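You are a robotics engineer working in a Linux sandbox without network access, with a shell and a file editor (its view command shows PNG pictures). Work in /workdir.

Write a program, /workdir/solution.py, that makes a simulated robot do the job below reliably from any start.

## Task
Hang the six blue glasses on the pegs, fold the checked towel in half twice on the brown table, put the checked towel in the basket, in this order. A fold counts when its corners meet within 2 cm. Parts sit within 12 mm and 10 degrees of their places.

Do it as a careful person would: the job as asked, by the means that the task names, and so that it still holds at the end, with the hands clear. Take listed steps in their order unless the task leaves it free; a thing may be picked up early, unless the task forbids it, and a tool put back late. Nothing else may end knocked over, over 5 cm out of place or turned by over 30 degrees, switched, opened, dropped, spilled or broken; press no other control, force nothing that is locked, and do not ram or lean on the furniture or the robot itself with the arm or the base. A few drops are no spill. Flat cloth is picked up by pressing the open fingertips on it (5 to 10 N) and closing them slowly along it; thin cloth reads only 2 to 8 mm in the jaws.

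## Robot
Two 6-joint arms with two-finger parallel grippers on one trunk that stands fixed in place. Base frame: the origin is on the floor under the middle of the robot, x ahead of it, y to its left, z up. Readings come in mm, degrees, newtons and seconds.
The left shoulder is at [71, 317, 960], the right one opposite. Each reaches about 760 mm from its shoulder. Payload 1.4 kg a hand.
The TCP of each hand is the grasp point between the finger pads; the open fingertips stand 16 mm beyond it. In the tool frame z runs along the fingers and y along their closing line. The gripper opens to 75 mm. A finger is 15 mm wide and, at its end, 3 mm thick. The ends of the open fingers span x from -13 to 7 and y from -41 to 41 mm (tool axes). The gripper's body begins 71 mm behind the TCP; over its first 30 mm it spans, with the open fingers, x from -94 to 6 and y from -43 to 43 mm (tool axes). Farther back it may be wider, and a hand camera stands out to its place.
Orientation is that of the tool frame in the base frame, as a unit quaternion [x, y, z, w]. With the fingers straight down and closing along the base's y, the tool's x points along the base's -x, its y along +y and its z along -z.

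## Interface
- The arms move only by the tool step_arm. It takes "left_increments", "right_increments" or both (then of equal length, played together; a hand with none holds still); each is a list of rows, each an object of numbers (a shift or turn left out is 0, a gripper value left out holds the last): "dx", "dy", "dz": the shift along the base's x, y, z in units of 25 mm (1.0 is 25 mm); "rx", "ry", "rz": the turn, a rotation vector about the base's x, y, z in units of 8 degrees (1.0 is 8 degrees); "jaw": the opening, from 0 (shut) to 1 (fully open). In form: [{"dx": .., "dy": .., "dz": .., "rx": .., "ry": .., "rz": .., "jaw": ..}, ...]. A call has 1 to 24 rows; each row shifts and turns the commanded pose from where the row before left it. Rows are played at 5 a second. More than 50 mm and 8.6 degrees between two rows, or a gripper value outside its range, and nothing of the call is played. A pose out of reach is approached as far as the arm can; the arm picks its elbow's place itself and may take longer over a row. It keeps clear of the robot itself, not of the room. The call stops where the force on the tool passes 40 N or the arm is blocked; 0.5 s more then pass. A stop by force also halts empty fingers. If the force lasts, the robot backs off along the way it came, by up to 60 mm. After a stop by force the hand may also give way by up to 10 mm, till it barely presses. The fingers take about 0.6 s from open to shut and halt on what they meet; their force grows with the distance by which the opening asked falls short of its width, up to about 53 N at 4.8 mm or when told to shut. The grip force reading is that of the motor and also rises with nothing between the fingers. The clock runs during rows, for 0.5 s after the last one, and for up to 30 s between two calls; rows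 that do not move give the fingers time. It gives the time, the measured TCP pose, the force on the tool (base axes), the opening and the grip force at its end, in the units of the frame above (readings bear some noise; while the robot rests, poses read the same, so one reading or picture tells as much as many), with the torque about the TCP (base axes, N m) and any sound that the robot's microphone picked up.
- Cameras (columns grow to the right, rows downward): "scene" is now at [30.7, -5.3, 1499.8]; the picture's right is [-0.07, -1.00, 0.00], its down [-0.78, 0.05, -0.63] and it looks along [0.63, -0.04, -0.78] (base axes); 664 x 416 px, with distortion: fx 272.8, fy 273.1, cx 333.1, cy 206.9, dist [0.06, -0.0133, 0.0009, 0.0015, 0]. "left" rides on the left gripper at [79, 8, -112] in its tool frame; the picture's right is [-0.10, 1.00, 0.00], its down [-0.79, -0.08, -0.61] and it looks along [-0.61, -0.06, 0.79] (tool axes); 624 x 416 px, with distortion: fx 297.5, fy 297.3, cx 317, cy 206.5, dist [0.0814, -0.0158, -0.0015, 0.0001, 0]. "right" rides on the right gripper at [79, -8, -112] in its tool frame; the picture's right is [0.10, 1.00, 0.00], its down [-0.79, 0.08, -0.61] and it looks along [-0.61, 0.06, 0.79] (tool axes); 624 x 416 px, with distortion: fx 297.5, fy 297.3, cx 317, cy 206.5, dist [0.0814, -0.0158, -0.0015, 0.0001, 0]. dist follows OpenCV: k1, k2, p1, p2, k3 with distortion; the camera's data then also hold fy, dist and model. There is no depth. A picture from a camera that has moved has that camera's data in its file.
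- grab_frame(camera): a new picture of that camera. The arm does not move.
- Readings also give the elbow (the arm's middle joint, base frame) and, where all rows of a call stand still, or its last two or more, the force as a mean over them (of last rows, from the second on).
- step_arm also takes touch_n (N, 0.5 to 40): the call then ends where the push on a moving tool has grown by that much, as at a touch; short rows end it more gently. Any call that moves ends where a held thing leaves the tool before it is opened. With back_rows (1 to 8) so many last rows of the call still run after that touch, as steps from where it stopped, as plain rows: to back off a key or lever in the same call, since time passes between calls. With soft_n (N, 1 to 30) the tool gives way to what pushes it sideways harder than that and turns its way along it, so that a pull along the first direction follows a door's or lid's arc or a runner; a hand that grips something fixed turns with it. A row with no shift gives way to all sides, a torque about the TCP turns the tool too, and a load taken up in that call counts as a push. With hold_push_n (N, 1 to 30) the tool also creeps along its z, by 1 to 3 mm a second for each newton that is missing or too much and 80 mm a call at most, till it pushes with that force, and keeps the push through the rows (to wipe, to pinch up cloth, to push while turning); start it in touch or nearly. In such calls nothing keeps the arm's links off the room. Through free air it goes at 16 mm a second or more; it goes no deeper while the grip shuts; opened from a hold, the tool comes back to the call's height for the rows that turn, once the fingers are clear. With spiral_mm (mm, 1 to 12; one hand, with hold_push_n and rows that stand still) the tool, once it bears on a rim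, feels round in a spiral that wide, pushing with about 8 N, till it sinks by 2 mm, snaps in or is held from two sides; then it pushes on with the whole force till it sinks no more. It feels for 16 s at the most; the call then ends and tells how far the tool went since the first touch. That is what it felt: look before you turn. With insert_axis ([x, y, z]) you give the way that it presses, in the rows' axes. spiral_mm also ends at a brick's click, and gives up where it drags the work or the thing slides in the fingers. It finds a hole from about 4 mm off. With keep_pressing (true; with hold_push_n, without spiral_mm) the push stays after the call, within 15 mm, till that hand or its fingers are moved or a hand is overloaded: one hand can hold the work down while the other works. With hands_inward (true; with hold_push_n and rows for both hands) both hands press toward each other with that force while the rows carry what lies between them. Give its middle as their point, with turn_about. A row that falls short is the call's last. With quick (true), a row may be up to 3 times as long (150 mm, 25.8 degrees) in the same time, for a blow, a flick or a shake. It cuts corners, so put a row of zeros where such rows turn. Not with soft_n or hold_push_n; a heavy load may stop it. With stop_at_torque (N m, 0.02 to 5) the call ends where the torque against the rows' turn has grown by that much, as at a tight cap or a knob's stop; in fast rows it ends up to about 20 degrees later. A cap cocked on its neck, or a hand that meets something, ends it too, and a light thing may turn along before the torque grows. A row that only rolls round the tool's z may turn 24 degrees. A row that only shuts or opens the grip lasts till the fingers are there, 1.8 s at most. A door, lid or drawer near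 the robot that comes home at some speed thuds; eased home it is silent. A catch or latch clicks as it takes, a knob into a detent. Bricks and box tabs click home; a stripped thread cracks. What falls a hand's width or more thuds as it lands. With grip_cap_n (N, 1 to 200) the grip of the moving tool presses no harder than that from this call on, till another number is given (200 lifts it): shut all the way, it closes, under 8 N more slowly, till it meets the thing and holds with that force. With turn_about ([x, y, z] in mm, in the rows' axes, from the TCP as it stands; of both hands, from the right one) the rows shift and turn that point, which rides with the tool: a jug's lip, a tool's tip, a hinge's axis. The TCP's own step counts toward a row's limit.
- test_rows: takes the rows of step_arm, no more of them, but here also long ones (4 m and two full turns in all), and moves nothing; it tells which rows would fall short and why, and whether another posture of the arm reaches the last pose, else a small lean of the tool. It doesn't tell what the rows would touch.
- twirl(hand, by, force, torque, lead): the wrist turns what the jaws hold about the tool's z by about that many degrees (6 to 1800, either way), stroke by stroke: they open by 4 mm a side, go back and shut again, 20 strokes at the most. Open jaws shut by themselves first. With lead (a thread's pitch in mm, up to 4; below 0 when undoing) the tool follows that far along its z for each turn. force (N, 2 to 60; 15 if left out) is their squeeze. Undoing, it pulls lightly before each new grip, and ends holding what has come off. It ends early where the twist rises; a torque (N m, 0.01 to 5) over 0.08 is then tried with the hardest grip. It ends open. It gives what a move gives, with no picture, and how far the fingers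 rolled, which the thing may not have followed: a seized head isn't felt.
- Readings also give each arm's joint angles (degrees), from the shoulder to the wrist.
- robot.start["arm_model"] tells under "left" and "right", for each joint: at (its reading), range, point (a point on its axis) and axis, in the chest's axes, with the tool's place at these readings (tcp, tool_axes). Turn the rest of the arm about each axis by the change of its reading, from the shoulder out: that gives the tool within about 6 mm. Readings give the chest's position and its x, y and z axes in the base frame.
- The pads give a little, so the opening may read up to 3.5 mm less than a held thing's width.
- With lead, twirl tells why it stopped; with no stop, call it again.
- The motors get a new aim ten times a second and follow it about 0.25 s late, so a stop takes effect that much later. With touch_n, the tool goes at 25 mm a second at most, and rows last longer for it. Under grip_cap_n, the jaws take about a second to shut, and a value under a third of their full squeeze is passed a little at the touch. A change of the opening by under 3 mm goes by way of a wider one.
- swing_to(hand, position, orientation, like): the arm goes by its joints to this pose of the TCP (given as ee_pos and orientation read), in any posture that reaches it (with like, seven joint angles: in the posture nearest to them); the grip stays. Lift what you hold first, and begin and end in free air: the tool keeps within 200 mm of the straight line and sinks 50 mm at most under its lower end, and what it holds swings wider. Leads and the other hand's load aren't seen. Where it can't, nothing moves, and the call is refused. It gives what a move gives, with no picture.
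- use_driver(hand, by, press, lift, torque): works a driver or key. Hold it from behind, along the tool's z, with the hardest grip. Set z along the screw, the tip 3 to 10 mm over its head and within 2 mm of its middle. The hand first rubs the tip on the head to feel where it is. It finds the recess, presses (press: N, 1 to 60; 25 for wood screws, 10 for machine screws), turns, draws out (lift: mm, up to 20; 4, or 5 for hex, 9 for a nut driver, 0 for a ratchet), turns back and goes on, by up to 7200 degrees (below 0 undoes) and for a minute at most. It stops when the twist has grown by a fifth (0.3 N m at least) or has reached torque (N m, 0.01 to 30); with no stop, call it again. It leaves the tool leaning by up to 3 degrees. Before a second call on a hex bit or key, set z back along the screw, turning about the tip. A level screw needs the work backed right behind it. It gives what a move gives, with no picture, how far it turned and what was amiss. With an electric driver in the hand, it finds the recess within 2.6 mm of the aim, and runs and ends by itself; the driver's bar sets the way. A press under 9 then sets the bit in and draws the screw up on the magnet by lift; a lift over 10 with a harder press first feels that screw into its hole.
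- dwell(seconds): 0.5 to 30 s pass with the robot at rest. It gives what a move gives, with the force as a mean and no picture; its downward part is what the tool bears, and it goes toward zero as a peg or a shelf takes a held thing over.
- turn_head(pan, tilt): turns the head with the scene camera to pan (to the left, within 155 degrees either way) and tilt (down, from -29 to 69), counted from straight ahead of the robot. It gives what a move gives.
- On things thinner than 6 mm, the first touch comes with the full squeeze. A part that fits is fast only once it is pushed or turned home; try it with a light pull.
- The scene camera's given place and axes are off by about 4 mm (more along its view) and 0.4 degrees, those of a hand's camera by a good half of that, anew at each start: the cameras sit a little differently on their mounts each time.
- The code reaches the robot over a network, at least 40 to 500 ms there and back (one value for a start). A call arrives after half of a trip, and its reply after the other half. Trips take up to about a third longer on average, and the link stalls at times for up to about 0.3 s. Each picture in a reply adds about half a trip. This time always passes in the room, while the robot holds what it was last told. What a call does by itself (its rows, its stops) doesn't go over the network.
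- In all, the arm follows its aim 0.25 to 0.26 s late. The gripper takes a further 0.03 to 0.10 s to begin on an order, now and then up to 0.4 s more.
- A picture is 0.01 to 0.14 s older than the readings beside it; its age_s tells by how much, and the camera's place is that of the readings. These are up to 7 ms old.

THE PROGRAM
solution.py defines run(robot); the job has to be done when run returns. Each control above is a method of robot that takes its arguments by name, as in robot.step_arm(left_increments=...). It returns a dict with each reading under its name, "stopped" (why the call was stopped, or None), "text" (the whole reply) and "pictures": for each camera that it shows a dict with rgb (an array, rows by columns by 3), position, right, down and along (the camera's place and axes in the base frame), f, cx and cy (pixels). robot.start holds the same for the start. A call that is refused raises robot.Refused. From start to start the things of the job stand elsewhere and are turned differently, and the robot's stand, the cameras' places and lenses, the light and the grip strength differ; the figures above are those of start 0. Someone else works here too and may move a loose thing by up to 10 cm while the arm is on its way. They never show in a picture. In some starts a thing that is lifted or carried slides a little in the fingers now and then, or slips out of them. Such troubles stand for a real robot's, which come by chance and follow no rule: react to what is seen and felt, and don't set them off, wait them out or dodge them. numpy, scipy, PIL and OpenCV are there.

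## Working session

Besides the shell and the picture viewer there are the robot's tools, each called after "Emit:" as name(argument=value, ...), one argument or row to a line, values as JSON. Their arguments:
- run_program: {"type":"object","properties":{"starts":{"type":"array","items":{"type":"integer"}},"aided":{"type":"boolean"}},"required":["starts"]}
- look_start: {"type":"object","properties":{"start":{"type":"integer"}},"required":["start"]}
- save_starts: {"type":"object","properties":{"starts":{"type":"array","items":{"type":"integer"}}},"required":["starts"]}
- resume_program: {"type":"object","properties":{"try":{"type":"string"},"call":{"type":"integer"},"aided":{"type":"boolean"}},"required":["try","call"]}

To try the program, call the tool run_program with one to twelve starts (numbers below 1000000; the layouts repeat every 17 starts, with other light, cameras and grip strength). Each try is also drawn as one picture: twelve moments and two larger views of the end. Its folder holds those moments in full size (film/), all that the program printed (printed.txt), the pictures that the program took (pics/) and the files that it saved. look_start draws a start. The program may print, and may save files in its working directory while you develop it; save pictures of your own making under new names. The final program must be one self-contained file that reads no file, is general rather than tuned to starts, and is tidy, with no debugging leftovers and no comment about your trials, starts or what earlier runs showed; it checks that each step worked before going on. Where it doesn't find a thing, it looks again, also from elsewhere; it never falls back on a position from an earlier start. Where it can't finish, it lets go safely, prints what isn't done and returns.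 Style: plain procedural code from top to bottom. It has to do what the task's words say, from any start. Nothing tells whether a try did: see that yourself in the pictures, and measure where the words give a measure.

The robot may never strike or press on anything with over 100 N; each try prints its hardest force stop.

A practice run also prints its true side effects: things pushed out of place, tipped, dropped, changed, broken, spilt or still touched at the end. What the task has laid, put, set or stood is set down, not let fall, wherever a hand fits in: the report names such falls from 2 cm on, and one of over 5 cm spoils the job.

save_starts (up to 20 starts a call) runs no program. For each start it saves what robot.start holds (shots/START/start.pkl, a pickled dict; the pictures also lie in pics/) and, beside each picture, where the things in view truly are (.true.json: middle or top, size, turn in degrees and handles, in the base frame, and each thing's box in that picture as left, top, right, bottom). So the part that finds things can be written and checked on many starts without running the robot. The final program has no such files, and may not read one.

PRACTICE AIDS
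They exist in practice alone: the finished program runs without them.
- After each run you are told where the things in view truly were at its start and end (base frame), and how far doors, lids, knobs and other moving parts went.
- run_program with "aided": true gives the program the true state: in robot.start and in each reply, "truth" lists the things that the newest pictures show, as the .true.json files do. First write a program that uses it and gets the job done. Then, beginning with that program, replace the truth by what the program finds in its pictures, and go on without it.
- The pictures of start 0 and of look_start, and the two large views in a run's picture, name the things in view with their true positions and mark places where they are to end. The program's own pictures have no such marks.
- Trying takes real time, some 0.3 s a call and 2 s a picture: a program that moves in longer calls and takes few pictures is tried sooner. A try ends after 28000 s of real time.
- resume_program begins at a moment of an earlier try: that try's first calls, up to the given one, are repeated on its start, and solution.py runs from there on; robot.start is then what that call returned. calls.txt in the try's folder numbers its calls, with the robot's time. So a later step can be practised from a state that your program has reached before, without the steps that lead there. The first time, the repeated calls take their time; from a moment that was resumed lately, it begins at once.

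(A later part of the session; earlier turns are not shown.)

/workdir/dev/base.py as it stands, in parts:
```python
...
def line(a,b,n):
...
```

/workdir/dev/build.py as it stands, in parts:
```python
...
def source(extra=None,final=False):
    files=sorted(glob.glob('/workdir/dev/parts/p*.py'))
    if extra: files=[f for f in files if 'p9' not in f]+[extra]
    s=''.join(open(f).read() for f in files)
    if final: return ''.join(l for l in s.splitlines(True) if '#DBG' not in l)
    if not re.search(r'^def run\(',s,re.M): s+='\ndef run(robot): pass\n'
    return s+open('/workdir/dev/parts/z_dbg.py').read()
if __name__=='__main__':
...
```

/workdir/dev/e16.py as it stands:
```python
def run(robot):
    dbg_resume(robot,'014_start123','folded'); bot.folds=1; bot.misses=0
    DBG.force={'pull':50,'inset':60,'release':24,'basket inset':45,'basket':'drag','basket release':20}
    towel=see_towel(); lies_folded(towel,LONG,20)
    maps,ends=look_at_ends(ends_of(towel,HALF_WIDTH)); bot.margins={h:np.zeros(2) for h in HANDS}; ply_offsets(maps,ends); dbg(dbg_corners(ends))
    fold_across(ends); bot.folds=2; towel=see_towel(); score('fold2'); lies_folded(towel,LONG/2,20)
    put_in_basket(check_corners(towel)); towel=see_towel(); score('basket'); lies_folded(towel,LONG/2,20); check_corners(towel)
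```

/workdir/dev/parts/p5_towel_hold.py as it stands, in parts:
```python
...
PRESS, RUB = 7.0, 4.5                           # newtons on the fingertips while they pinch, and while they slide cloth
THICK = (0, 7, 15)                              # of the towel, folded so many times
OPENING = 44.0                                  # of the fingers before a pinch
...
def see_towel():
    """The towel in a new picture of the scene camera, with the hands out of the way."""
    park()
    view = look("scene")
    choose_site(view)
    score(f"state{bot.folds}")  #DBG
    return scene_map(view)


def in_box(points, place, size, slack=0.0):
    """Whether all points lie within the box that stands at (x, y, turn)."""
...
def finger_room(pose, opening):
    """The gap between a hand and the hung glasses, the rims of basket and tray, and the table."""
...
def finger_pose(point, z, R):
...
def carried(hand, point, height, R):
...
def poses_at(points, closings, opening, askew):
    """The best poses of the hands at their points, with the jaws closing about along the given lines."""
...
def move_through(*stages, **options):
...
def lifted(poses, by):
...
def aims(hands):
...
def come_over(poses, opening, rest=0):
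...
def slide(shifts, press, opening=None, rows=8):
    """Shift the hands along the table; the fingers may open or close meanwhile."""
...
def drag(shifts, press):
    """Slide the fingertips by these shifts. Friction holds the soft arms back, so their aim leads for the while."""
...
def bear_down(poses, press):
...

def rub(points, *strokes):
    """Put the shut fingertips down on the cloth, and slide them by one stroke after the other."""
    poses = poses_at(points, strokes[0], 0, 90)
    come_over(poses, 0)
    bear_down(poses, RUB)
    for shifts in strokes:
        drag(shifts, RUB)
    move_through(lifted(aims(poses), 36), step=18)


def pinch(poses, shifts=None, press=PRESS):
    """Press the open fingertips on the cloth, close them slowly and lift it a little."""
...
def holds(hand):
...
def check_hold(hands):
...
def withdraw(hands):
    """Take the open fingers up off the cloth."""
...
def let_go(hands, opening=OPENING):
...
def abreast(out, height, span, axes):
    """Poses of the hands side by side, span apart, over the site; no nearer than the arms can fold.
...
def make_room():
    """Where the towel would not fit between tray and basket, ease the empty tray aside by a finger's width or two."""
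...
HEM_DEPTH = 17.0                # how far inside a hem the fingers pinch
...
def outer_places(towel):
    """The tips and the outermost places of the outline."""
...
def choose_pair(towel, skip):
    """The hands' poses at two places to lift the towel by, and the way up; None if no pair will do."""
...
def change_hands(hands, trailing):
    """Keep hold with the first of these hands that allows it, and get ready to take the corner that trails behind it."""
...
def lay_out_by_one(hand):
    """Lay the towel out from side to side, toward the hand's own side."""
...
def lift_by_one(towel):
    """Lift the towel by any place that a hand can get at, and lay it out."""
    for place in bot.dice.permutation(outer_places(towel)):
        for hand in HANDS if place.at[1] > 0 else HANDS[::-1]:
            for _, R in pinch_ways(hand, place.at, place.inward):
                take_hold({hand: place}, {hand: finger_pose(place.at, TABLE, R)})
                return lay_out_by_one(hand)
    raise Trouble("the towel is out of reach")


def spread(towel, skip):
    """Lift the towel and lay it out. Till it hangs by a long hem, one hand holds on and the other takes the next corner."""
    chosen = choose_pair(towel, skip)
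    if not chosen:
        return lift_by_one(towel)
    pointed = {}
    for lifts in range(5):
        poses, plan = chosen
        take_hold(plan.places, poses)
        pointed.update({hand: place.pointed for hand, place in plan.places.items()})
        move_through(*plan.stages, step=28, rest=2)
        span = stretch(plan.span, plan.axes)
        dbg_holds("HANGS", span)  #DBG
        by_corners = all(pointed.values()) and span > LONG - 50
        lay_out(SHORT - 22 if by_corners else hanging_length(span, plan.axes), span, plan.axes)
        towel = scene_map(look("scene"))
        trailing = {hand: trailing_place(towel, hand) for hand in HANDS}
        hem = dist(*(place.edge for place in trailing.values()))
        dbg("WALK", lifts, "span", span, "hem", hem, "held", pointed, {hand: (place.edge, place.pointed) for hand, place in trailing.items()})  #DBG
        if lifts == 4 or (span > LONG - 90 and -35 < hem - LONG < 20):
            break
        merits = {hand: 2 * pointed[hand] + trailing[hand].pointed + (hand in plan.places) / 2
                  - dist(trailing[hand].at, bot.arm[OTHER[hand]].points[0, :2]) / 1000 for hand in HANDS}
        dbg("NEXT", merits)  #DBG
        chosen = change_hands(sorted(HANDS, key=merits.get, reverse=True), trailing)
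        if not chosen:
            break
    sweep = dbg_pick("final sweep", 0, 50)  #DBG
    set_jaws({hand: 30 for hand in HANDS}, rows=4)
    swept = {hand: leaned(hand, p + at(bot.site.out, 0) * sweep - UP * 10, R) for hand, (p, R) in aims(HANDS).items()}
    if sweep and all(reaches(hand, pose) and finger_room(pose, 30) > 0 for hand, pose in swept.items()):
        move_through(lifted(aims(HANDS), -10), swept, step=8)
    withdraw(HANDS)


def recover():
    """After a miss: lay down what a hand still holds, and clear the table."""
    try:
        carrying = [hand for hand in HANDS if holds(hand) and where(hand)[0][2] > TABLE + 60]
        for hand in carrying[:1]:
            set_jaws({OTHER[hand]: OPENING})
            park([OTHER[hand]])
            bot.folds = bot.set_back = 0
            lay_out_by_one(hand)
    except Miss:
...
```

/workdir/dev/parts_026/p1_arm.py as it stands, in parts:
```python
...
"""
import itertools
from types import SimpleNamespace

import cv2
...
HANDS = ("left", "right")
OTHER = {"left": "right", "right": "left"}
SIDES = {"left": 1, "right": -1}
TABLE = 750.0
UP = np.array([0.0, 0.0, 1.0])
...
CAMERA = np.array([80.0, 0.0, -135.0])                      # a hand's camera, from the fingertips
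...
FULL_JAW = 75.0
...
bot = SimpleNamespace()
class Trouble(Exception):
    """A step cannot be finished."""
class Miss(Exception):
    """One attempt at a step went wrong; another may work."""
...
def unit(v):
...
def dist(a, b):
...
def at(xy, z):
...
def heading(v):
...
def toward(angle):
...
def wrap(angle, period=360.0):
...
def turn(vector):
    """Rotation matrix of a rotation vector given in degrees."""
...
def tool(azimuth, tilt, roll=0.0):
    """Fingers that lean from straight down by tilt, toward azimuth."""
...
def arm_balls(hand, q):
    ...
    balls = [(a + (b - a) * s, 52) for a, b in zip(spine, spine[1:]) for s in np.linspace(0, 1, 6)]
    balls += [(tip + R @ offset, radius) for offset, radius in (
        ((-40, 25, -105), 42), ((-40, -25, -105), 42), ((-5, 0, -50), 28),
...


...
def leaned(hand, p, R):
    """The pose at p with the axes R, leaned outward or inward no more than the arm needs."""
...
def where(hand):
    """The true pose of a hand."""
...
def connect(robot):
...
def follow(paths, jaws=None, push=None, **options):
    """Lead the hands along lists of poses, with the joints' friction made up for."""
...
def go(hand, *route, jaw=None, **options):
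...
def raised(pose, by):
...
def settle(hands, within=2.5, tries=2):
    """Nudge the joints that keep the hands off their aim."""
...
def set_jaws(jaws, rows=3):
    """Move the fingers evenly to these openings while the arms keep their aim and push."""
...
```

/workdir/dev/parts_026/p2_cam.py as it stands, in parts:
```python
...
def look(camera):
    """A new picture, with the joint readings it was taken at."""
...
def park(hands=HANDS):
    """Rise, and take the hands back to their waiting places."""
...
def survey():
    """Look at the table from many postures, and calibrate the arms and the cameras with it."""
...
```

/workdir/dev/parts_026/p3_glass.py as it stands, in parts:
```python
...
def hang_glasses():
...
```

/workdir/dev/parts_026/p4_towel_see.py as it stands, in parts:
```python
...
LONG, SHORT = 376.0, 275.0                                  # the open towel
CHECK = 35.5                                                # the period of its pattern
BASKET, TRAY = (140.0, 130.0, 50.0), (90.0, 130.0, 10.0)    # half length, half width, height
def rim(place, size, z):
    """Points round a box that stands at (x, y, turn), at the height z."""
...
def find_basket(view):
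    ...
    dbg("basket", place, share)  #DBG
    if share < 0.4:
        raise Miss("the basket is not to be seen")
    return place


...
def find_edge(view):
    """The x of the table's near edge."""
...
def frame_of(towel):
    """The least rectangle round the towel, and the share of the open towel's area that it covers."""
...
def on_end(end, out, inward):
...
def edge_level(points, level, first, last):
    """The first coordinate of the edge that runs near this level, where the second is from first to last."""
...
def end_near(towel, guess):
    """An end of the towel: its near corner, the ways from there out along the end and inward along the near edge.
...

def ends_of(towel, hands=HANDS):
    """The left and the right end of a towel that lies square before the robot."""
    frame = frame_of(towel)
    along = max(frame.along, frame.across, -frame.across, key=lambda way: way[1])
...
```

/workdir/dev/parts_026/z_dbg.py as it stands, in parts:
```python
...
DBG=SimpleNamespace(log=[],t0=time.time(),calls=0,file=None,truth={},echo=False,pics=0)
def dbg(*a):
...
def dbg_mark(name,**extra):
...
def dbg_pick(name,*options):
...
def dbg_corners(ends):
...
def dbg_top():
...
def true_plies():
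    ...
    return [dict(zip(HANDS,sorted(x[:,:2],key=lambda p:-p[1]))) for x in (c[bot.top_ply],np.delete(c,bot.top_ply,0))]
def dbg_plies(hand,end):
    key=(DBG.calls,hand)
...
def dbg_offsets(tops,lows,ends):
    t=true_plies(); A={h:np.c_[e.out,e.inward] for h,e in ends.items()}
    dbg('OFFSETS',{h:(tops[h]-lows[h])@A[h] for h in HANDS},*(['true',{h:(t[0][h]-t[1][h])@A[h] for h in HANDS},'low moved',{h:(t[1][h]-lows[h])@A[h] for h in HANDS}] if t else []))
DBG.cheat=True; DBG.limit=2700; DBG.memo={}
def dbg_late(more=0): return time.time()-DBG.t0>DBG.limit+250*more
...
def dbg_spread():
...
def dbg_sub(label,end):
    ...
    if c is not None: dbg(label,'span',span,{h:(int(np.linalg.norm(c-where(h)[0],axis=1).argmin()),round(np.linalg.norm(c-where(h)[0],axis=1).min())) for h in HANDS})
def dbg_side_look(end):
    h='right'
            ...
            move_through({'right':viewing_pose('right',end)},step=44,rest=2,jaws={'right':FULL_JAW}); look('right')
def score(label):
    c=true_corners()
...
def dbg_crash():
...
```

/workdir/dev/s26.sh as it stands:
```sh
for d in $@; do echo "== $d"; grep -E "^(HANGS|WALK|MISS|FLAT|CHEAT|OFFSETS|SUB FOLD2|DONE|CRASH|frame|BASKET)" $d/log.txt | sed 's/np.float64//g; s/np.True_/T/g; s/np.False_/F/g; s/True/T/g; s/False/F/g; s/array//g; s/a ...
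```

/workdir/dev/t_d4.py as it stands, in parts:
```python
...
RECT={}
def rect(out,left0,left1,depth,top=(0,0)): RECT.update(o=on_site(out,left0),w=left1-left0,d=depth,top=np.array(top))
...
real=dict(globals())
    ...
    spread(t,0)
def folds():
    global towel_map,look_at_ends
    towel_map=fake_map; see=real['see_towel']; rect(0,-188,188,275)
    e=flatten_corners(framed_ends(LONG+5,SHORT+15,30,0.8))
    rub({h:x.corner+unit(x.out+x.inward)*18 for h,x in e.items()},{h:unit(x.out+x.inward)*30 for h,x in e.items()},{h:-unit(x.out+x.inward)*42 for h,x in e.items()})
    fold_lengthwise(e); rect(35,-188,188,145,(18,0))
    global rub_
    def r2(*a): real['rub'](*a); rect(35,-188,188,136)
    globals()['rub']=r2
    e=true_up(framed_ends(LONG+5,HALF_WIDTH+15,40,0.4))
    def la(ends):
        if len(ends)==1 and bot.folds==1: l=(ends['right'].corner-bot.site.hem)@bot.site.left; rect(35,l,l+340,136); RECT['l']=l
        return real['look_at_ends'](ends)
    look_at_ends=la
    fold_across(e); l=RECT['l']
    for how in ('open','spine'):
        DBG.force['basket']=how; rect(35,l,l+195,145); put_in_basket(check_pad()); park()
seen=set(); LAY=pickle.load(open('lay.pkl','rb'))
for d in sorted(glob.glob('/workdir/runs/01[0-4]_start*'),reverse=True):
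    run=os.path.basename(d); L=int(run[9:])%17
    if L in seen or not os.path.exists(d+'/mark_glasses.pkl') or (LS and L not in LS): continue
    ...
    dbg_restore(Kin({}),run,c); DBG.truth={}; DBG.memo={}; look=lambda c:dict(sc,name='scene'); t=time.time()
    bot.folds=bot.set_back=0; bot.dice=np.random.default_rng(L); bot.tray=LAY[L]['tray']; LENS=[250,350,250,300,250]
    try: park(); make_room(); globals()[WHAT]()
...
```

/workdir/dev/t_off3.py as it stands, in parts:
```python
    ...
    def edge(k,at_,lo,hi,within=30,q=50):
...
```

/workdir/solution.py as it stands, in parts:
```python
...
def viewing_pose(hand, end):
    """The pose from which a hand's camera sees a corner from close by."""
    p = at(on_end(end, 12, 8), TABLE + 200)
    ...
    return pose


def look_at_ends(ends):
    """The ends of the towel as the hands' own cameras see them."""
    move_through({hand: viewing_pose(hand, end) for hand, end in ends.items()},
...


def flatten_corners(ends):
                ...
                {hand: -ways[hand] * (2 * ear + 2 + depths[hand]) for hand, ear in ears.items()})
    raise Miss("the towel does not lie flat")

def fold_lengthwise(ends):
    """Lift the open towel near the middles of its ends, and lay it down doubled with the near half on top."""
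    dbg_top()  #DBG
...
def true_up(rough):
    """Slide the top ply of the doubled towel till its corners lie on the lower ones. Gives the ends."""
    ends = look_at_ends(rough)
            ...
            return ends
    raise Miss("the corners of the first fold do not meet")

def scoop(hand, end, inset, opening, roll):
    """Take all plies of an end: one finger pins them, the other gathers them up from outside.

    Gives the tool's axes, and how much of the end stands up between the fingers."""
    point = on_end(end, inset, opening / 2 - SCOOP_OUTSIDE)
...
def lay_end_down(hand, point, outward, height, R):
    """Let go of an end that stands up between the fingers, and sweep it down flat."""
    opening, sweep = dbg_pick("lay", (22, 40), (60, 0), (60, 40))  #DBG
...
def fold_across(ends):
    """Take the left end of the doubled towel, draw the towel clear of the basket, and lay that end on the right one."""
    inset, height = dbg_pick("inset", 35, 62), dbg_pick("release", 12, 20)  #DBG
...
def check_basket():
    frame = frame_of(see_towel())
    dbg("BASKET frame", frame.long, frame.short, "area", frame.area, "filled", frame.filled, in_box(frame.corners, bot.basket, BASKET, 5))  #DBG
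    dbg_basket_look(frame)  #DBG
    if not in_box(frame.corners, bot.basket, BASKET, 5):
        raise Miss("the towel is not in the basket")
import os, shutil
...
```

```bash
cd /workdir/dev; cp -r parts parts_034; sed -n 1,20p parts/p3*; python3 - <<'E'
import re
def sub(f,a,b):
    s=open(f).read(); assert s.count(a)==1,(f,a,s.count(a)); open(f,'w').write(s.replace(a,b))
p1,p3,p4,p5='parts/p1_arm.py','parts/p3_glass.py','parts/p4_towel_see.py','parts/p5_towel_hold.py'
sub(p1,'''    balls += [(tip + R @ offset''','''    balls.append((points[2] + 0.15 * (points[3] - points[2]), 68))
    balls += [(tip + R @ offset''')
sub(p4,'''    if share < 0.4:
        raise Miss("the basket is not to be seen")
    return place
''','''    if share < 0.4 and bot.basket is None:
        raise Miss("the basket is not to be seen")
    return place if share >= 0.4 else bot.basket
''')
s=open(p4).read(); open(p4,'w').write(s[:s.index('\n\ndef ends_of')])
sub(p5,'''    for place in bot.dice.permutation(outer_places(towel)):
        for hand in''','''    places = list(bot.dice.permutation(outer_places(towel)))
    if bot.folds == 2:
        corner = min(places, key=lambda place: place.edge.sum())
        corner.at = corner.edge + 52 * corner.inward
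        places.insert(0, corner)
    for place in places:
        for hand in''')
sub(p5,'''"""Lift the towel by any place that a hand can get at, and lay it out."""''','''"""Lift the towel by any place that a hand can get at, a folded one by its open corner, and lay it out."""''')
sub(p5,'''    chosen = choose_pair(towel, skip)
    if not chosen:''','''    chosen = bot.folds < 2 and choose_pair(towel, skip)
    if not chosen:''')
sub(p5,'-35 < hem - LONG < 20','-60 < hem - LONG < 20')
s=open(p5).read()
a=s.index('        merits = {hand: 2 * pointed')
s=s[:a]+'''        merits = {hand: 2 * pointed[hand] + trailing[hand].pointed
                  - dist(trailing[hand].at, bot.arm[OTHER[hand]].points[0, :2]) / 1000 for hand in plan.places}
        dbg("NEXT", merits)  #DBG
        chosen = change_hands(sorted(merits, key=merits.get, reverse=True), trailing)
        if not chosen:
            break
    let_go(HANDS, 30)


def recover():
    """After a miss: lay down what a hand still holds, and take the hands off the table."""
    with suppress(Miss):
        for hand in [hand for hand in HANDS if holds(hand) and where(hand)[0][2] > TABLE + 60][:1]:
            set_jaws({OTHER[hand]: OPENING})
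            park([OTHER[hand]])
            bot.folds = bot.set_back = 0
            lay_out_by_one(hand)
    with suppress(Miss):
        low = [hand for hand in HANDS if holds(hand) or where(hand)[0][2] < TABLE + 110]
        if low:
            let_go(low)
    park()
'''
open(p5,'w').write(s)
sub(p1,'import itertools\n','import itertools\nfrom contextlib import suppress\n')
sub(p5,'''def rub(points, *strokes):
    """Put the shut fingertips down on the cloth, and slide them by one stroke after the other."""
    poses = poses_at(points, strokes[0], 0, 90)
    come_over(poses, 0)
    bear_down(poses, RUB)
    for shifts in strokes:
        drag(shifts, RUB)
''','''def rub(points, shifts):
    """Put the shut fingertips down on the cloth, and slide it."""
    poses = poses_at(points, shifts, 0, 90)
    come_over(poses, 0)
    bear_down(poses, RUB)
    drag(shifts, RUB)
''')
sub(p5,'''    view = look("scene")
    bot.edge = find_edge(view)
''','''    view = look("scene")
    bot.edge = find_edge(view)
''')
E
cat > parts/p6_fold.py <<'E'


# ---------------------------------------------------------------- folding the towel

PATIENCE, GIVE_UP = 1400.0, 2300.0      # seconds after which the checks are eased, and after which nothing new is begun
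TOP_PLY = 132.0                         # how far from the near hem the first fold is taken
HALVES = np.array([136.0, 186.0])       # breadth and length of an evenly folded towel
EAR = 14.0                              # a corner that lacks more than this is tucked in
INSET, OUTSIDE = 45.0, 9.0              # where a finger comes down to gather an end: how far along it, and how far off it


def lenience():
    return np.interp(bot.now["clock"], (PATIENCE, GIVE_UP), (1, 2))


def framed_ends(length, breadth, least_area):
    """About where the ends of the towel are. It has to lie square before the robot, with about this size."""
    frame = frame_of(see_towel())
    dbg("frame", frame.long, frame.short, "area", frame.area, "filled", frame.filled, heading(frame.across))  #DBG
    if abs(frame.long - length) > 34 or frame.short > breadth + 50 or frame.area < least_area or frame.across[0] < 0.85:
        raise Miss("the towel does not lie as it should")
    return {hand: SimpleNamespace(corner=frame.middle + (side * frame.along * frame.long - frame.across * frame.short) / 2,
                                  out=frame.across, inward=-side * frame.along) for hand, side in SIDES.items()}


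def viewing_pose(hand, end):
    """The pose from which a hand's camera sees a corner from close by."""
    p = at(on_end(end, 12, 8), TABLE + 200)
    for _ in range(3):
        pose = leaned(hand, p, tool(heading(end.out), 0))
        camera, along = pose[0] + pose[1] @ CAMERA, pose[1][:, 2]
        p = p + at(on_end(end, -66, 8), TABLE) - camera - along * (TABLE - camera[2]) / along[2]
    return pose


def look_at_ends(ends):
    """The ends of the towel as the hands' own cameras see them."""
    move_through({hand: viewing_pose(hand, end) for hand, end in ends.items()},
                 step=44, rest=2, jaws={hand: FULL_JAW for hand in ends})
    ends = {hand: end_near(towel_map(look(hand), on_end(end, 60, 60), 200, 1.0, THICK[bot.folds]), end)
            for hand, end in ends.items()}
    dbg("ENDS", {hand: round(float(end.ear), 1) for hand, end in ends.items()}, dbg_corners(ends))  #DBG
    return ends


def look_at_end(hand, end):
    return look_at_ends({hand: end})[hand]


def flat_ends(breadth, least_area):
    """The ends of the open or doubled towel, whose near edge has to lie flat from corner to corner."""
    ends = look_at_ends(framed_ends(LONG + 2, breadth, least_area))
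    lack = LONG - dist(*(end.corner for end in ends.values()))
    dbg("FLAT lack", lack)  #DBG
    if not -20 < lack < 14 * lenience() or any(end.ear > EAR * lenience() for end in ends.values()):
        raise Miss("the towel does not lie flat")
    return ends


def fold_lengthwise(ends):
    """Lift the open towel near the middles of its ends, and lay it down doubled with the near half on top."""
    dbg_top()  #DBG
    bot.margins = {hand: end.margins for hand, end in ends.items()}
    points = {hand: on_end(end, TOP_PLY, HEM_DEPTH) for hand, end in ends.items()}
    poses = poses_at(points, {hand: end.out for hand, end in ends.items()}, OPENING, 30)
    come_over(poses, OPENING)
    pinch(poses)
    span, drop = max(dist(*points.values()), LONG - 2 * HEM_DEPTH) - 4, SHORT - TOP_PLY - OPENING / 2
    axes = {hand: turn([0, 0, bot.site.yaw - heading(end.out)]) @ poses[hand][1] for hand, end in ends.items()}

    def carry(*places, **options):
        move_through(*[abreast(out, height, span, axes) for out, height in places], **options)
        check_hold(HANDS)

    move_through(lifted(aims(HANDS), 50), abreast(SHORT / 2, drop + 40, span, axes), step=20, rest=1)
    carry((170, drop + 10), (130, 0.5 * drop), (10, 0.5 * drop), (-10, drop + 25), (-30, drop + 10), step=20, rest=2)
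    carry((70, 0.58 * drop), (150, 32), (170, 12), step=14, rest=2)
    let_go(HANDS, 30)
    bot.folds, bot.set_back = 1, 12


def top_corner(end, margins):
    """Where on an end the corner of the top ply lies, whose stripes have these margins."""
    expected = np.array([11, 6])
    return expected + wrap(end.margins - margins - expected, CHECK)


def ply_gap(hand, end):
    """The way from the top ply's corner to that of the lower one, which stands out under it."""
    top = top_corner(end, bot.margins[hand])
    low = edge_level(end.line[:, ::-1], 0, max(top[0] - 9, 3), top[0] - 4) if top[0] > 11 else 0
    dbg_ply(hand, end, top, low)  #DBG
    return -top[0] * end.out + 0.6 * (low - top[1]) * end.inward


def true_up(ends):
    """Slide the top ply of the doubled towel till its corners lie on the lower ones. Gives the ends."""
    for tries, near_enough in enumerate((11, 13, 17 * lenience())):
        gaps = {hand: ply_gap(hand, end) for hand, end in ends.items()}
        gaps = {hand: gap for hand, gap in gaps.items() if np.linalg.norm(gap) > near_enough}
        if not gaps:
            return ends
        if tries < 2:
            rub({hand: on_end(ends[hand], *top_corner(ends[hand], bot.margins[hand]) + (20, 22)) for hand in gaps},
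                {hand: 1.3 * gap for hand, gap in gaps.items()})
            ends = look_at_ends(ends)
    raise Miss("the corners of the first fold do not meet")


def scoop(hand, end, opening, roll):
    """Take all plies of an end: one finger pins them, the other gathers them up from outside.

    Gives the tool's axes, and how much of the end stands up between the fingers."""
    point = on_end(end, INSET, opening / 2 - OUTSIDE)
    R = poses_at({hand: point}, {hand: end.inward}, opening, 30)[hand][1]
    dbg("scoop", hand, "az", heading(R[:, 1]) - 90, "tilt", np.degrees(np.arccos(min(1, -R[2, 2]))), "roll", roll); dbg_sub("before", end)  #DBG
    inward = unit(R[:2, 1]) * np.sign(R[:2, 1] @ end.inward)
    pose = finger_pose(point, TABLE, turn(np.cross(at(inward, 0), UP) * roll) @ R)
    come_over({hand: pose}, opening)
    pinch({hand: pose}, {hand: inward * (opening / 2 + 6)}, 9.0)
    dbg_sub("scooped", end); look(hand)  #DBG
    return R, opening - OUTSIDE


def lay_end_down(hand, point, outward, height, R):
    """Let go of an end that stands up between the fingers, and sweep it down flat."""
    go(hand, carried(hand, point, height + 14, R), step=15, rest=2)
    settle([hand], within=3, tries=1)
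    go(hand, carried(hand, point, height, R), step=6, rest=1)
    check_hold([hand])
    frame = SimpleNamespace(corner=point, inward=-outward, out=np.array([outward[1], -outward[0]]) * np.sign(outward[1])); dbg_sub("down", frame); look(hand)  #DBG
    set_jaws({hand: 22})
    sweep = next((by for by in (50, 42, 34) if finger_room(carried(hand, point + outward * by, height, R), 22) > 2), 26)
    slide({hand: outward * sweep}, 0)
    dbg_sub(f"swept {sweep}", frame)  #DBG
    withdraw([hand])


def fold_across(ends):
    """Take the left end of the doubled towel, draw the towel clear of the basket, and lay that end on the right one."""
    park(["right"])
    source, target = ends["left"], ends["right"]
    disagreement = look_at_end("left", target).corner - target.corner
    R, flap = scoop("left", source, OPENING, 2)
    start = on_end(source, INSET, flap)
    gap = np.linalg.norm(rim(bot.basket, BASKET, 0)[:, :2] - on_end(target, INSET, 0), axis=1).min()
    pull = np.clip(max(62 - gap, -150 - target.corner[1]), 20, 130)
    while pull > 20 and finger_room(carried("left", start - source.inward * pull, 26, R), 0) < 8:
        pull -= 10
    start = start - source.inward * pull
    dbg("pull", pull, "gap", gap, "disagreement", disagreement)  #DBG
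    go("left", carried("left", start, 26, R), step=12, rest=2)
    check_hold(["left"])
    look("left")  #DBG
    target.corner = target.corner + target.inward * pull
    target = look_at_end("right", target)
    park(["right"])
    R = turn([0, 0, heading(target.out) - heading(source.out)]) @ R
    goal = on_end(target, INSET - 8, flap - 4) + np.clip(disagreement, -12, 12)
    dbg_sub("pulled", target)  #DBG
    go("left", *[carried("left", start + (goal - start) * share, height, R)
                 for share, height in ((0.22, 75), (0.5, 125), (0.85, 78))], step=15)
    lay_end_down("left", goal, -target.inward, 15, R)
    dbg_sub("FOLD2", target)  #DBG
    bot.folds = 2


def look_at_folded():
    """The open end of the twice folded towel, and about how far apart its corners lie."""
    end = look_at_end("right", framed_ends(LONG / 2 + 12, HALVES[0], 0.2)["right"])
    top = top_corner(end, bot.margins["left"] * (-1, 1) + (SHORT, 0))
    dbg_pad(end, top)  #DBG
    return end, max(np.linalg.norm(top), 1.4 * end.ear)
E
cat > parts/p7_basket.py <<'E'


# ---------------------------------------------------------------- putting the towel in the basket

FLOOR = 4.0                     # of the basket, above the table


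def put_in_basket(end):
    """Take the folded towel by its open end, draw it over the basket's rim and lay it down inside."""
    R, flap = scoop("right", end, 52.0, 5)
    start, tail = on_end(end, INSET, flap), LONG / 2 - flap
    go("right", carried("right", start - end.inward * 30, 80, R), step=14, rest=1)
    dbg_sub("lifted", end); look("right")  #DBG
    check_hold(["right"])
    bot.basket = find_basket(look("scene"))
    way, out = toward(bot.basket[2] - 90), toward(bot.basket[2])
    R = turn([0, 0, heading(out) - heading(end.out)]) @ R
    wall = bot.basket[:2] - way * (BASKET[1] - 4)
    wall = wall + out * np.clip((start - wall) @ out, -55, 10)
    go("right", *[carried("right", wall + way * along, height, R)
                  for along, height in ((0, 80), (90, 72), (tail + 45, 50))], step=14)
    goal = wall + way * (tail + 30)
    frame = SimpleNamespace(corner=goal + way * flap - out * INSET, out=out, inward=-way); dbg_sub("over", frame); look("right")  #DBG
    if dbg_pick("basket release", "press", "press", "sweep") == "sweep": return lay_end_down("right", goal, way, FLOOR + 8, R), dbg_sub("BASKET", frame)  #DBG
    pose = carried("right", goal, FLOOR + 8, R)
    go("right", raised(pose, 12), pose, step=8)
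    check_hold(["right"])
    follow({"right": [pose] * 2}, push={"right": -UP * 4})
    slide({"right": way * 24}, 4, 52, rows=7)
    dbg_sub("opened", frame)  #DBG
    withdraw(["right"])
    dbg_sub("BASKET", frame)  #DBG


def look_in_basket():
    """About how far apart the corners of the towel lie, which has to be within the basket."""
    frame = frame_of(see_towel())
    dbg("BASKET frame", frame.long, frame.short, "area", frame.area, "filled", frame.filled, in_box(frame.corners, bot.basket, BASKET, 5))  #DBG
    if not in_box(frame.corners, bot.basket, BASKET, 5):
        raise Miss("the towel is not in the basket")
    return look_at_folded()[1]
E
cat > parts/p9_run.py <<'E'


# ---------------------------------------------------------------- the job

def fold_and_stow():
    """Spread the towel, fold it twice and lay it in the basket; where a check fails, begin with spreading again."""
    bot.folds, bot.set_back, bot.basket, bot.dice = 0, 0, None, np.random.default_rng(0)
    bot.dice = np.random.default_rng(int(abs(bot.arm["left"].errors.sum()) * 1e6))  #DBG
    make_room()
    failed_lifts = 0
    while bot.now["clock"] < GIVE_UP:
        if dbg_late(): raise Trouble("late")  #DBG
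        try:
            failed_lifts += 1
            spread(see_towel(), skip=(failed_lifts - 1) // 2)
            failed_lifts = 0
            fold_lengthwise(flat_ends(SHORT, 0.68))
            if dbg_late(1): raise Trouble("late")  #DBG
            fold_across(true_up(flat_ends(HALVES[0], 0.4)))
            end, stagger = look_at_folded()
            stagger = 0 if dbg_spread() < 45 else 99  #DBG
            if stagger > 18 * lenience():
                raise Miss("the corners of the second fold do not meet")
            put_in_basket(end)
            stagger = look_in_basket()
            dbg("DONE", bot.now["clock"], stagger); continue  #DBG
            if stagger < 20 * lenience():
                return
        except Miss as miss:
            dbg("MISS", miss)  #DBG
            recover()
        except Exception: dbg_crash(); recover()  #DBG
    raise Trouble("the towel does not lie neatly folded in the basket")


def run(robot):
    connect(robot)
    left_to_do = ["hanging the glasses", "folding the towel and putting it in the basket"]
    try:
        survey()
        hang_glasses()
        left_to_do.pop(0)
        park()
        dbg_mark("glasses")  #DBG
        fold_and_stow()
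        park()
    except (Trouble, Miss, robot.Refused) as trouble:
        dbg("TROUBLE", repr(trouble))  #DBG
        print(f"Not done: {'; '.join(left_to_do)} ({trouble}).")
E
python3 - <<'E'
s=open('parts/z_dbg.py').read()
a=s.index('def dbg_plies'); b=s.index('DBG.cheat=True')
s=s[:a]+'''def dbg_ply(hand,end,top,low):
    t=true_plies(); A=np.c_[end.out,end.inward]
    try: br=edge_level(end.line,140,40,110)
    except Miss: br=0
    dbg('GAP',hand,'top',top,'low',low,'breadth',br,'ear',end.ear,*(['true diff',(t[0][hand]-t[1][hand])@A,'low',(t[1][hand]-end.corner)@A] if t else []))
def dbg_pad(end,top):
    def lv(*a):
        try: return edge_level(*a)
        except Miss: return 0
    dbg('PAD top',top,'ear',end.ear,'breadth',lv(end.line,146,25,80),lv(end.line,146,90,150),'length',lv(end.line[:,::-1],195,20,60),lv(end.line[:,::-1],195,60,110)); dbg_sub('pad',end)
'''+s[b:]
a=s.index('def dbg_side_look'); b=s.index('def score')
s=s[:a]+s[b:]
open('parts/z_dbg.py','w').write(s)
s=open('t_d4.py').read()
a=s.index('def folds'); b=s.index('seen=set()')
s=s[:a]+'''def folds():
    global towel_map,look_at_ends
    towel_map=fake_map; rect(0,-188,188,275)
    fold_lengthwise(flat_ends(SHORT,0.68)); rect(35,-188,188,145,(18,0))
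    def r2(*a): real['rub'](*a); rect(35,-188,188,136)
    globals()['rub']=r2
    e=true_up(flat_ends(136,0.4))
    def la(ends):
        if list(ends)==['right'] and bot.folds==1: l=(ends['right'].corner-bot.site.hem)@bot.site.left; rect(35,l,l+340,136); RECT['l']=l
        return real['look_at_ends'](ends)
    look_at_ends=la
    fold_across(e); l=RECT['l']
    for how in ('press','sweep'):
        DBG.force['basket release']=how; rect(35,l,l+195,145); put_in_basket(look_at_folded()[0]); park()
    c=(bot.basket[:2]-bot.site.hem)@np.c_[bot.site.out,bot.site.left]; rect(c[0]-80,c[1]-90,c[1]+100,145)
    try: look_in_basket()
    except Miss as m: print('  in basket',m)
    spread(see_towel(),0)
    bot.folds=2; rect(35,l,l+195,145); spread(see_towel(),0); recover()
'''+s[b:]
s=s.replace("bot.folds=bot.set_back=0;","bot.folds=bot.set_back=0; bot.basket=None;").replace("'OFFSETS',","'OFFSETS','SUB',")
open('t_d4.py','w').write(s)
E
python3 t_d4.py folds 2>&1 | cut -c1-170
```

```text
# ---------------------------------------------------------------- seeing the glasses and the stand

GLASS = ((28.4, 0.0), (25.45, 47.5), (22.5, 95.0))      # radius at each height, rim down
PEG = ((21.7, 0.0), (15.0, 64.0), (11.0, 69.0))
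PLATE = TABLE + 6
RING = np.array([at(toward(angle), 0) for angle in range(0, 360, 15)])


def solid(foot, profile, axes=np.eye(3)):
    return foot + np.vstack([RING * radius + UP * height for radius, height in profile]) @ axes.T


def on_stand(stand, points):
    """Points given in the axes of the stand (x, y, turn), in the base frame."""
    return at(stand, PLATE) + np.array(points, float) @ turn([0, 0, stand[2]]).T


def pegs(stand):
== layout 16 014_start135
   PUSH TRAY 19.7 -89.2
   scoop left az 0.0 tilt 0.0 roll 2
   pull 48.0 gap 44.0 disagreement [-0. -0.]
   SHORT left [ 378. -168.  765.] 6.6
   SHORT left [ 378. -168.  855.] 8.0
   scoop right az 0.0 tilt 0.0 roll 5
   scoop right az 0.0 tilt 0.0 roll 5
   TRY right askew 0.0 tilt 0.0
   TRY right askew 15.0 tilt 0.0
cpu 8.5 robot 249
== layout 14 014_start133
   scoop left az 0.0 tilt 0.0 roll 2
   pull 52.0 gap 50.4 disagreement [-0. -0.]
   SHORT left [ 375. -168.  765.] 6.1
   SHORT left [ 375. -168.  855.] 7.5
   scoop right az 0.0 tilt 0.0 roll 5
   scoop right az 0.0 tilt 0.0 roll 5
   TRY right askew 0.0 tilt 0.0
   TRY right askew 15.0 tilt 0.0
cpu 7.9 robot 232
== layout 13 014_start132
   scoop left az 0.0 tilt 0.0 roll 2
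   pull 84.0 gap 64.8 disagreement [-0. -0.]
   SHORT left [ 423. -168.  765.] 8.1
   SHORT left [ 423. -168.  855.] 9.4
   scoop right az 0.0 tilt 0.0 roll 5
   scoop right az 0.0 tilt 0.0 roll 5
   TRY right askew 0.0 tilt 0.0
   TRY right askew 15.0 tilt 0.0
cpu 9.4 robot 235
== layout 12 014_start131
   scoop left az 0.0 tilt 0.0 roll 2
   pull 48.0 gap 34.8 disagreement [-0. -0.]
   SHORT left [ 375. -168.  765.] 6.1
   SHORT left [ 375. -168.  855.] 7.5
   scoop right az 0.0 tilt 0.0 roll 5
   scoop right az 0.0 tilt 0.0 roll 5
   TRY right askew 0.0 tilt 0.0
   TRY right askew 15.0 tilt 0.0
cpu 8.8 robot 229
== layout 11 014_start130
   PUSH TRAY 21.3 85.7
   scoop left az 0.0 tilt 0.0 roll 2
   pull 37.3 gap 24.7 disagreement [-0. -0.]
   scoop right az 0.0 tilt 0.0 roll 5
   scoop right az 0.0 tilt 0.0 roll 5
   TRY right askew 0.0 tilt 0.0
   TRY left askew 0.0 tilt 0.0
cpu 8.6 robot 232
== layout 7 014_start126
   scoop left az 0.0 tilt 0.0 roll 2
   pull 60.0 gap 56.2 disagreement [-0. -0.]
   SHORT left [ 420. -168.  765.] 7.6
   SHORT left [ 420. -168.  855.] 8.9
   scoop right az 0.0 tilt 0.0 roll 5
   scoop right az 0.0 tilt 0.0 roll 5
   TRY right askew 0.0 tilt 0.0
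   TRY right askew 15.0 tilt 0.0
cpu 9.0 robot 235
== layout 6 014_start125
   scoop left az 0.0 tilt 0.0 roll 2
   pull 51.0 gap 45.6 disagreement [-0. -0.]
   SHORT left [ 423. -168.  765.] 8.1
   SHORT left [ 423. -168.  855.] 9.4
   scoop right az 0.0 tilt 0.0 roll 5
   scoop right az 0.0 tilt 0.0 roll 5
   TRY right askew 0.0 tilt 5.0
   TRY right askew 15.0 tilt 0.0
cpu 8.9 robot 236
== layout 4 014_start123
   scoop left az 0.0 tilt 0.0 roll 2
   pull 104.0 gap 24.6 disagreement [-0. -0.]
   SHORT left [ 375. -168.  765.] 6.2
   SHORT left [ 375. -168.  855.] 7.5
   scoop right az 0.0 tilt 0.0 roll 5
   scoop right az 0.0 tilt 0.0 roll 5
   TRY right askew 0.0 tilt 0.0
   TRY right askew 15.0 tilt 0.0
cpu 9.0 robot 235
== layout 2 014_start121
   scoop left az 0.0 tilt 0.0 roll 2
   pull 64.0 gap 61.1 disagreement [-0. -0.]
   SHORT left [ 375. -168.  765.] 6.2
   SHORT left [ 375. -168.  855.] 7.5
   scoop right az 0.0 tilt 0.0 roll 5
   scoop right az 0.0 tilt 0.0 roll 5
   TRY right askew 0.0 tilt 0.0
   TRY right askew 15.0 tilt 0.0
cpu 8.0 robot 233
== layout 1 014_start120
   scoop left az 0.0 tilt 0.0 roll 2
   pull 40.5 gap 21.5 disagreement [-0. -0.]
   scoop right az 0.0 tilt 0.0 roll 5
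   scoop right az 0.0 tilt 0.0 roll 5
   TRY right askew 0.0 tilt 0.0
   TRY right askew 15.0 tilt 0.0
cpu 8.2 robot 231
== layout 0 014_start119
   scoop left az 0.0 tilt 0.0 roll 2
   pull 20.0 gap 83.0 disagreement [-0. -0.]
   scoop right az 0.0 tilt 0.0 roll 5
   scoop right az 0.0 tilt 0.0 roll 5
   TRY right askew 0.0 tilt 0.0
   TRY right askew 15.0 tilt 0.0
cpu 8.6 robot 234
== layout 9 013_start111
   PUSH TRAY 28 -93.2
   scoop left az 0.0 tilt 0.0 roll 2
   pull 51.8 gap 10.2 disagreement [-0. -0.]
   SHORT left [ 375.  -104.2  765. ] 5.3
   SHORT left [ 375.  -104.2  855. ] 6.8
   scoop right az 0.0 tilt 0.0 roll 5
   scoop right az 0.0 tilt 0.0 roll 5
   TRY right askew 0.0 tilt 0.0
   TRY right askew 15.0 tilt 0.0
cpu 8.5 robot 247
== layout 8 013_start110
   scoop left az 0.0 tilt 0.0 roll 2
   pull 20.0 gap 43.7 disagreement [-0. -0.]
   scoop right az 0.0 tilt 0.0 roll 5
   scoop right az 0.0 tilt 0.0 roll 5
   TRY right askew 0.0 tilt 0.0
   TRY right askew 15.0 tilt 0.0
cpu 8.9 robot 232
== layout 10 011_start78
   PUSH TRAY 28 -85.9
   scoop left az 34.0 tilt 22.0 roll 2
   pull 20.5 gap 41.5 disagreement [ 0. -0.]
   SHORT left [ 443.8 -165.1  765. ] 7.6
   SHORT left [ 443.8 -165.1  855. ] 8.8
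   scoop right az 4.0 tilt 0.0 roll 5
   scoop right az 4.0 tilt 0.0 roll 5
   SHORT right [ 568.6 -409.4  852. ] 5.3
   TRY right askew 0.0 tilt 0.0
   TRY right askew 15.0 tilt 0.0
cpu 8.6 robot 249
== layout 15 010_start66
   PUSH TRAY 28 -85.6
   NOROOM {'left': array([428. , 236.5])} {'left': 0} [455.5 393.9   4.6] [ 549.3 -275.    -9.6]
MISS there is no room for the hands ['<module>', 'folds', 'fold_across', 'scoop', 'poses_at']
cpu 3.3 robot 79
== layout 5 010_start56
   scoop left az 0.0 tilt 0.0 roll 2
   pull 20.0 gap 45.7 disagreement [-0. -0.]
   SHORT left [ 420. -120.  855.] 5.9
   scoop right az 0.0 tilt 0.0 roll 5
   scoop right az 0.0 tilt 0.0 roll 5
   TRY right askew 0.0 tilt 0.0
   TRY right askew 15.0 tilt 0.0
cpu 8.5 robot 230
== layout 3 010_start54
   scoop left az 4.0 tilt 0.0 roll 2
   pull 20.0 gap 69.8 disagreement [ 0. -0.]
   SHORT left [439.5 -98.9 855. ] 5.1
   scoop right az 4.0 tilt 0.0 roll 5
   scoop right az 4.0 tilt 0.0 roll 5
   SHORT right [ 579.  -370.4  852. ] 6.4
   TRY right askew 0.0 tilt 0.0
   TRY right askew 15.0 tilt 0.0
cpu 8.6 robot 232
```

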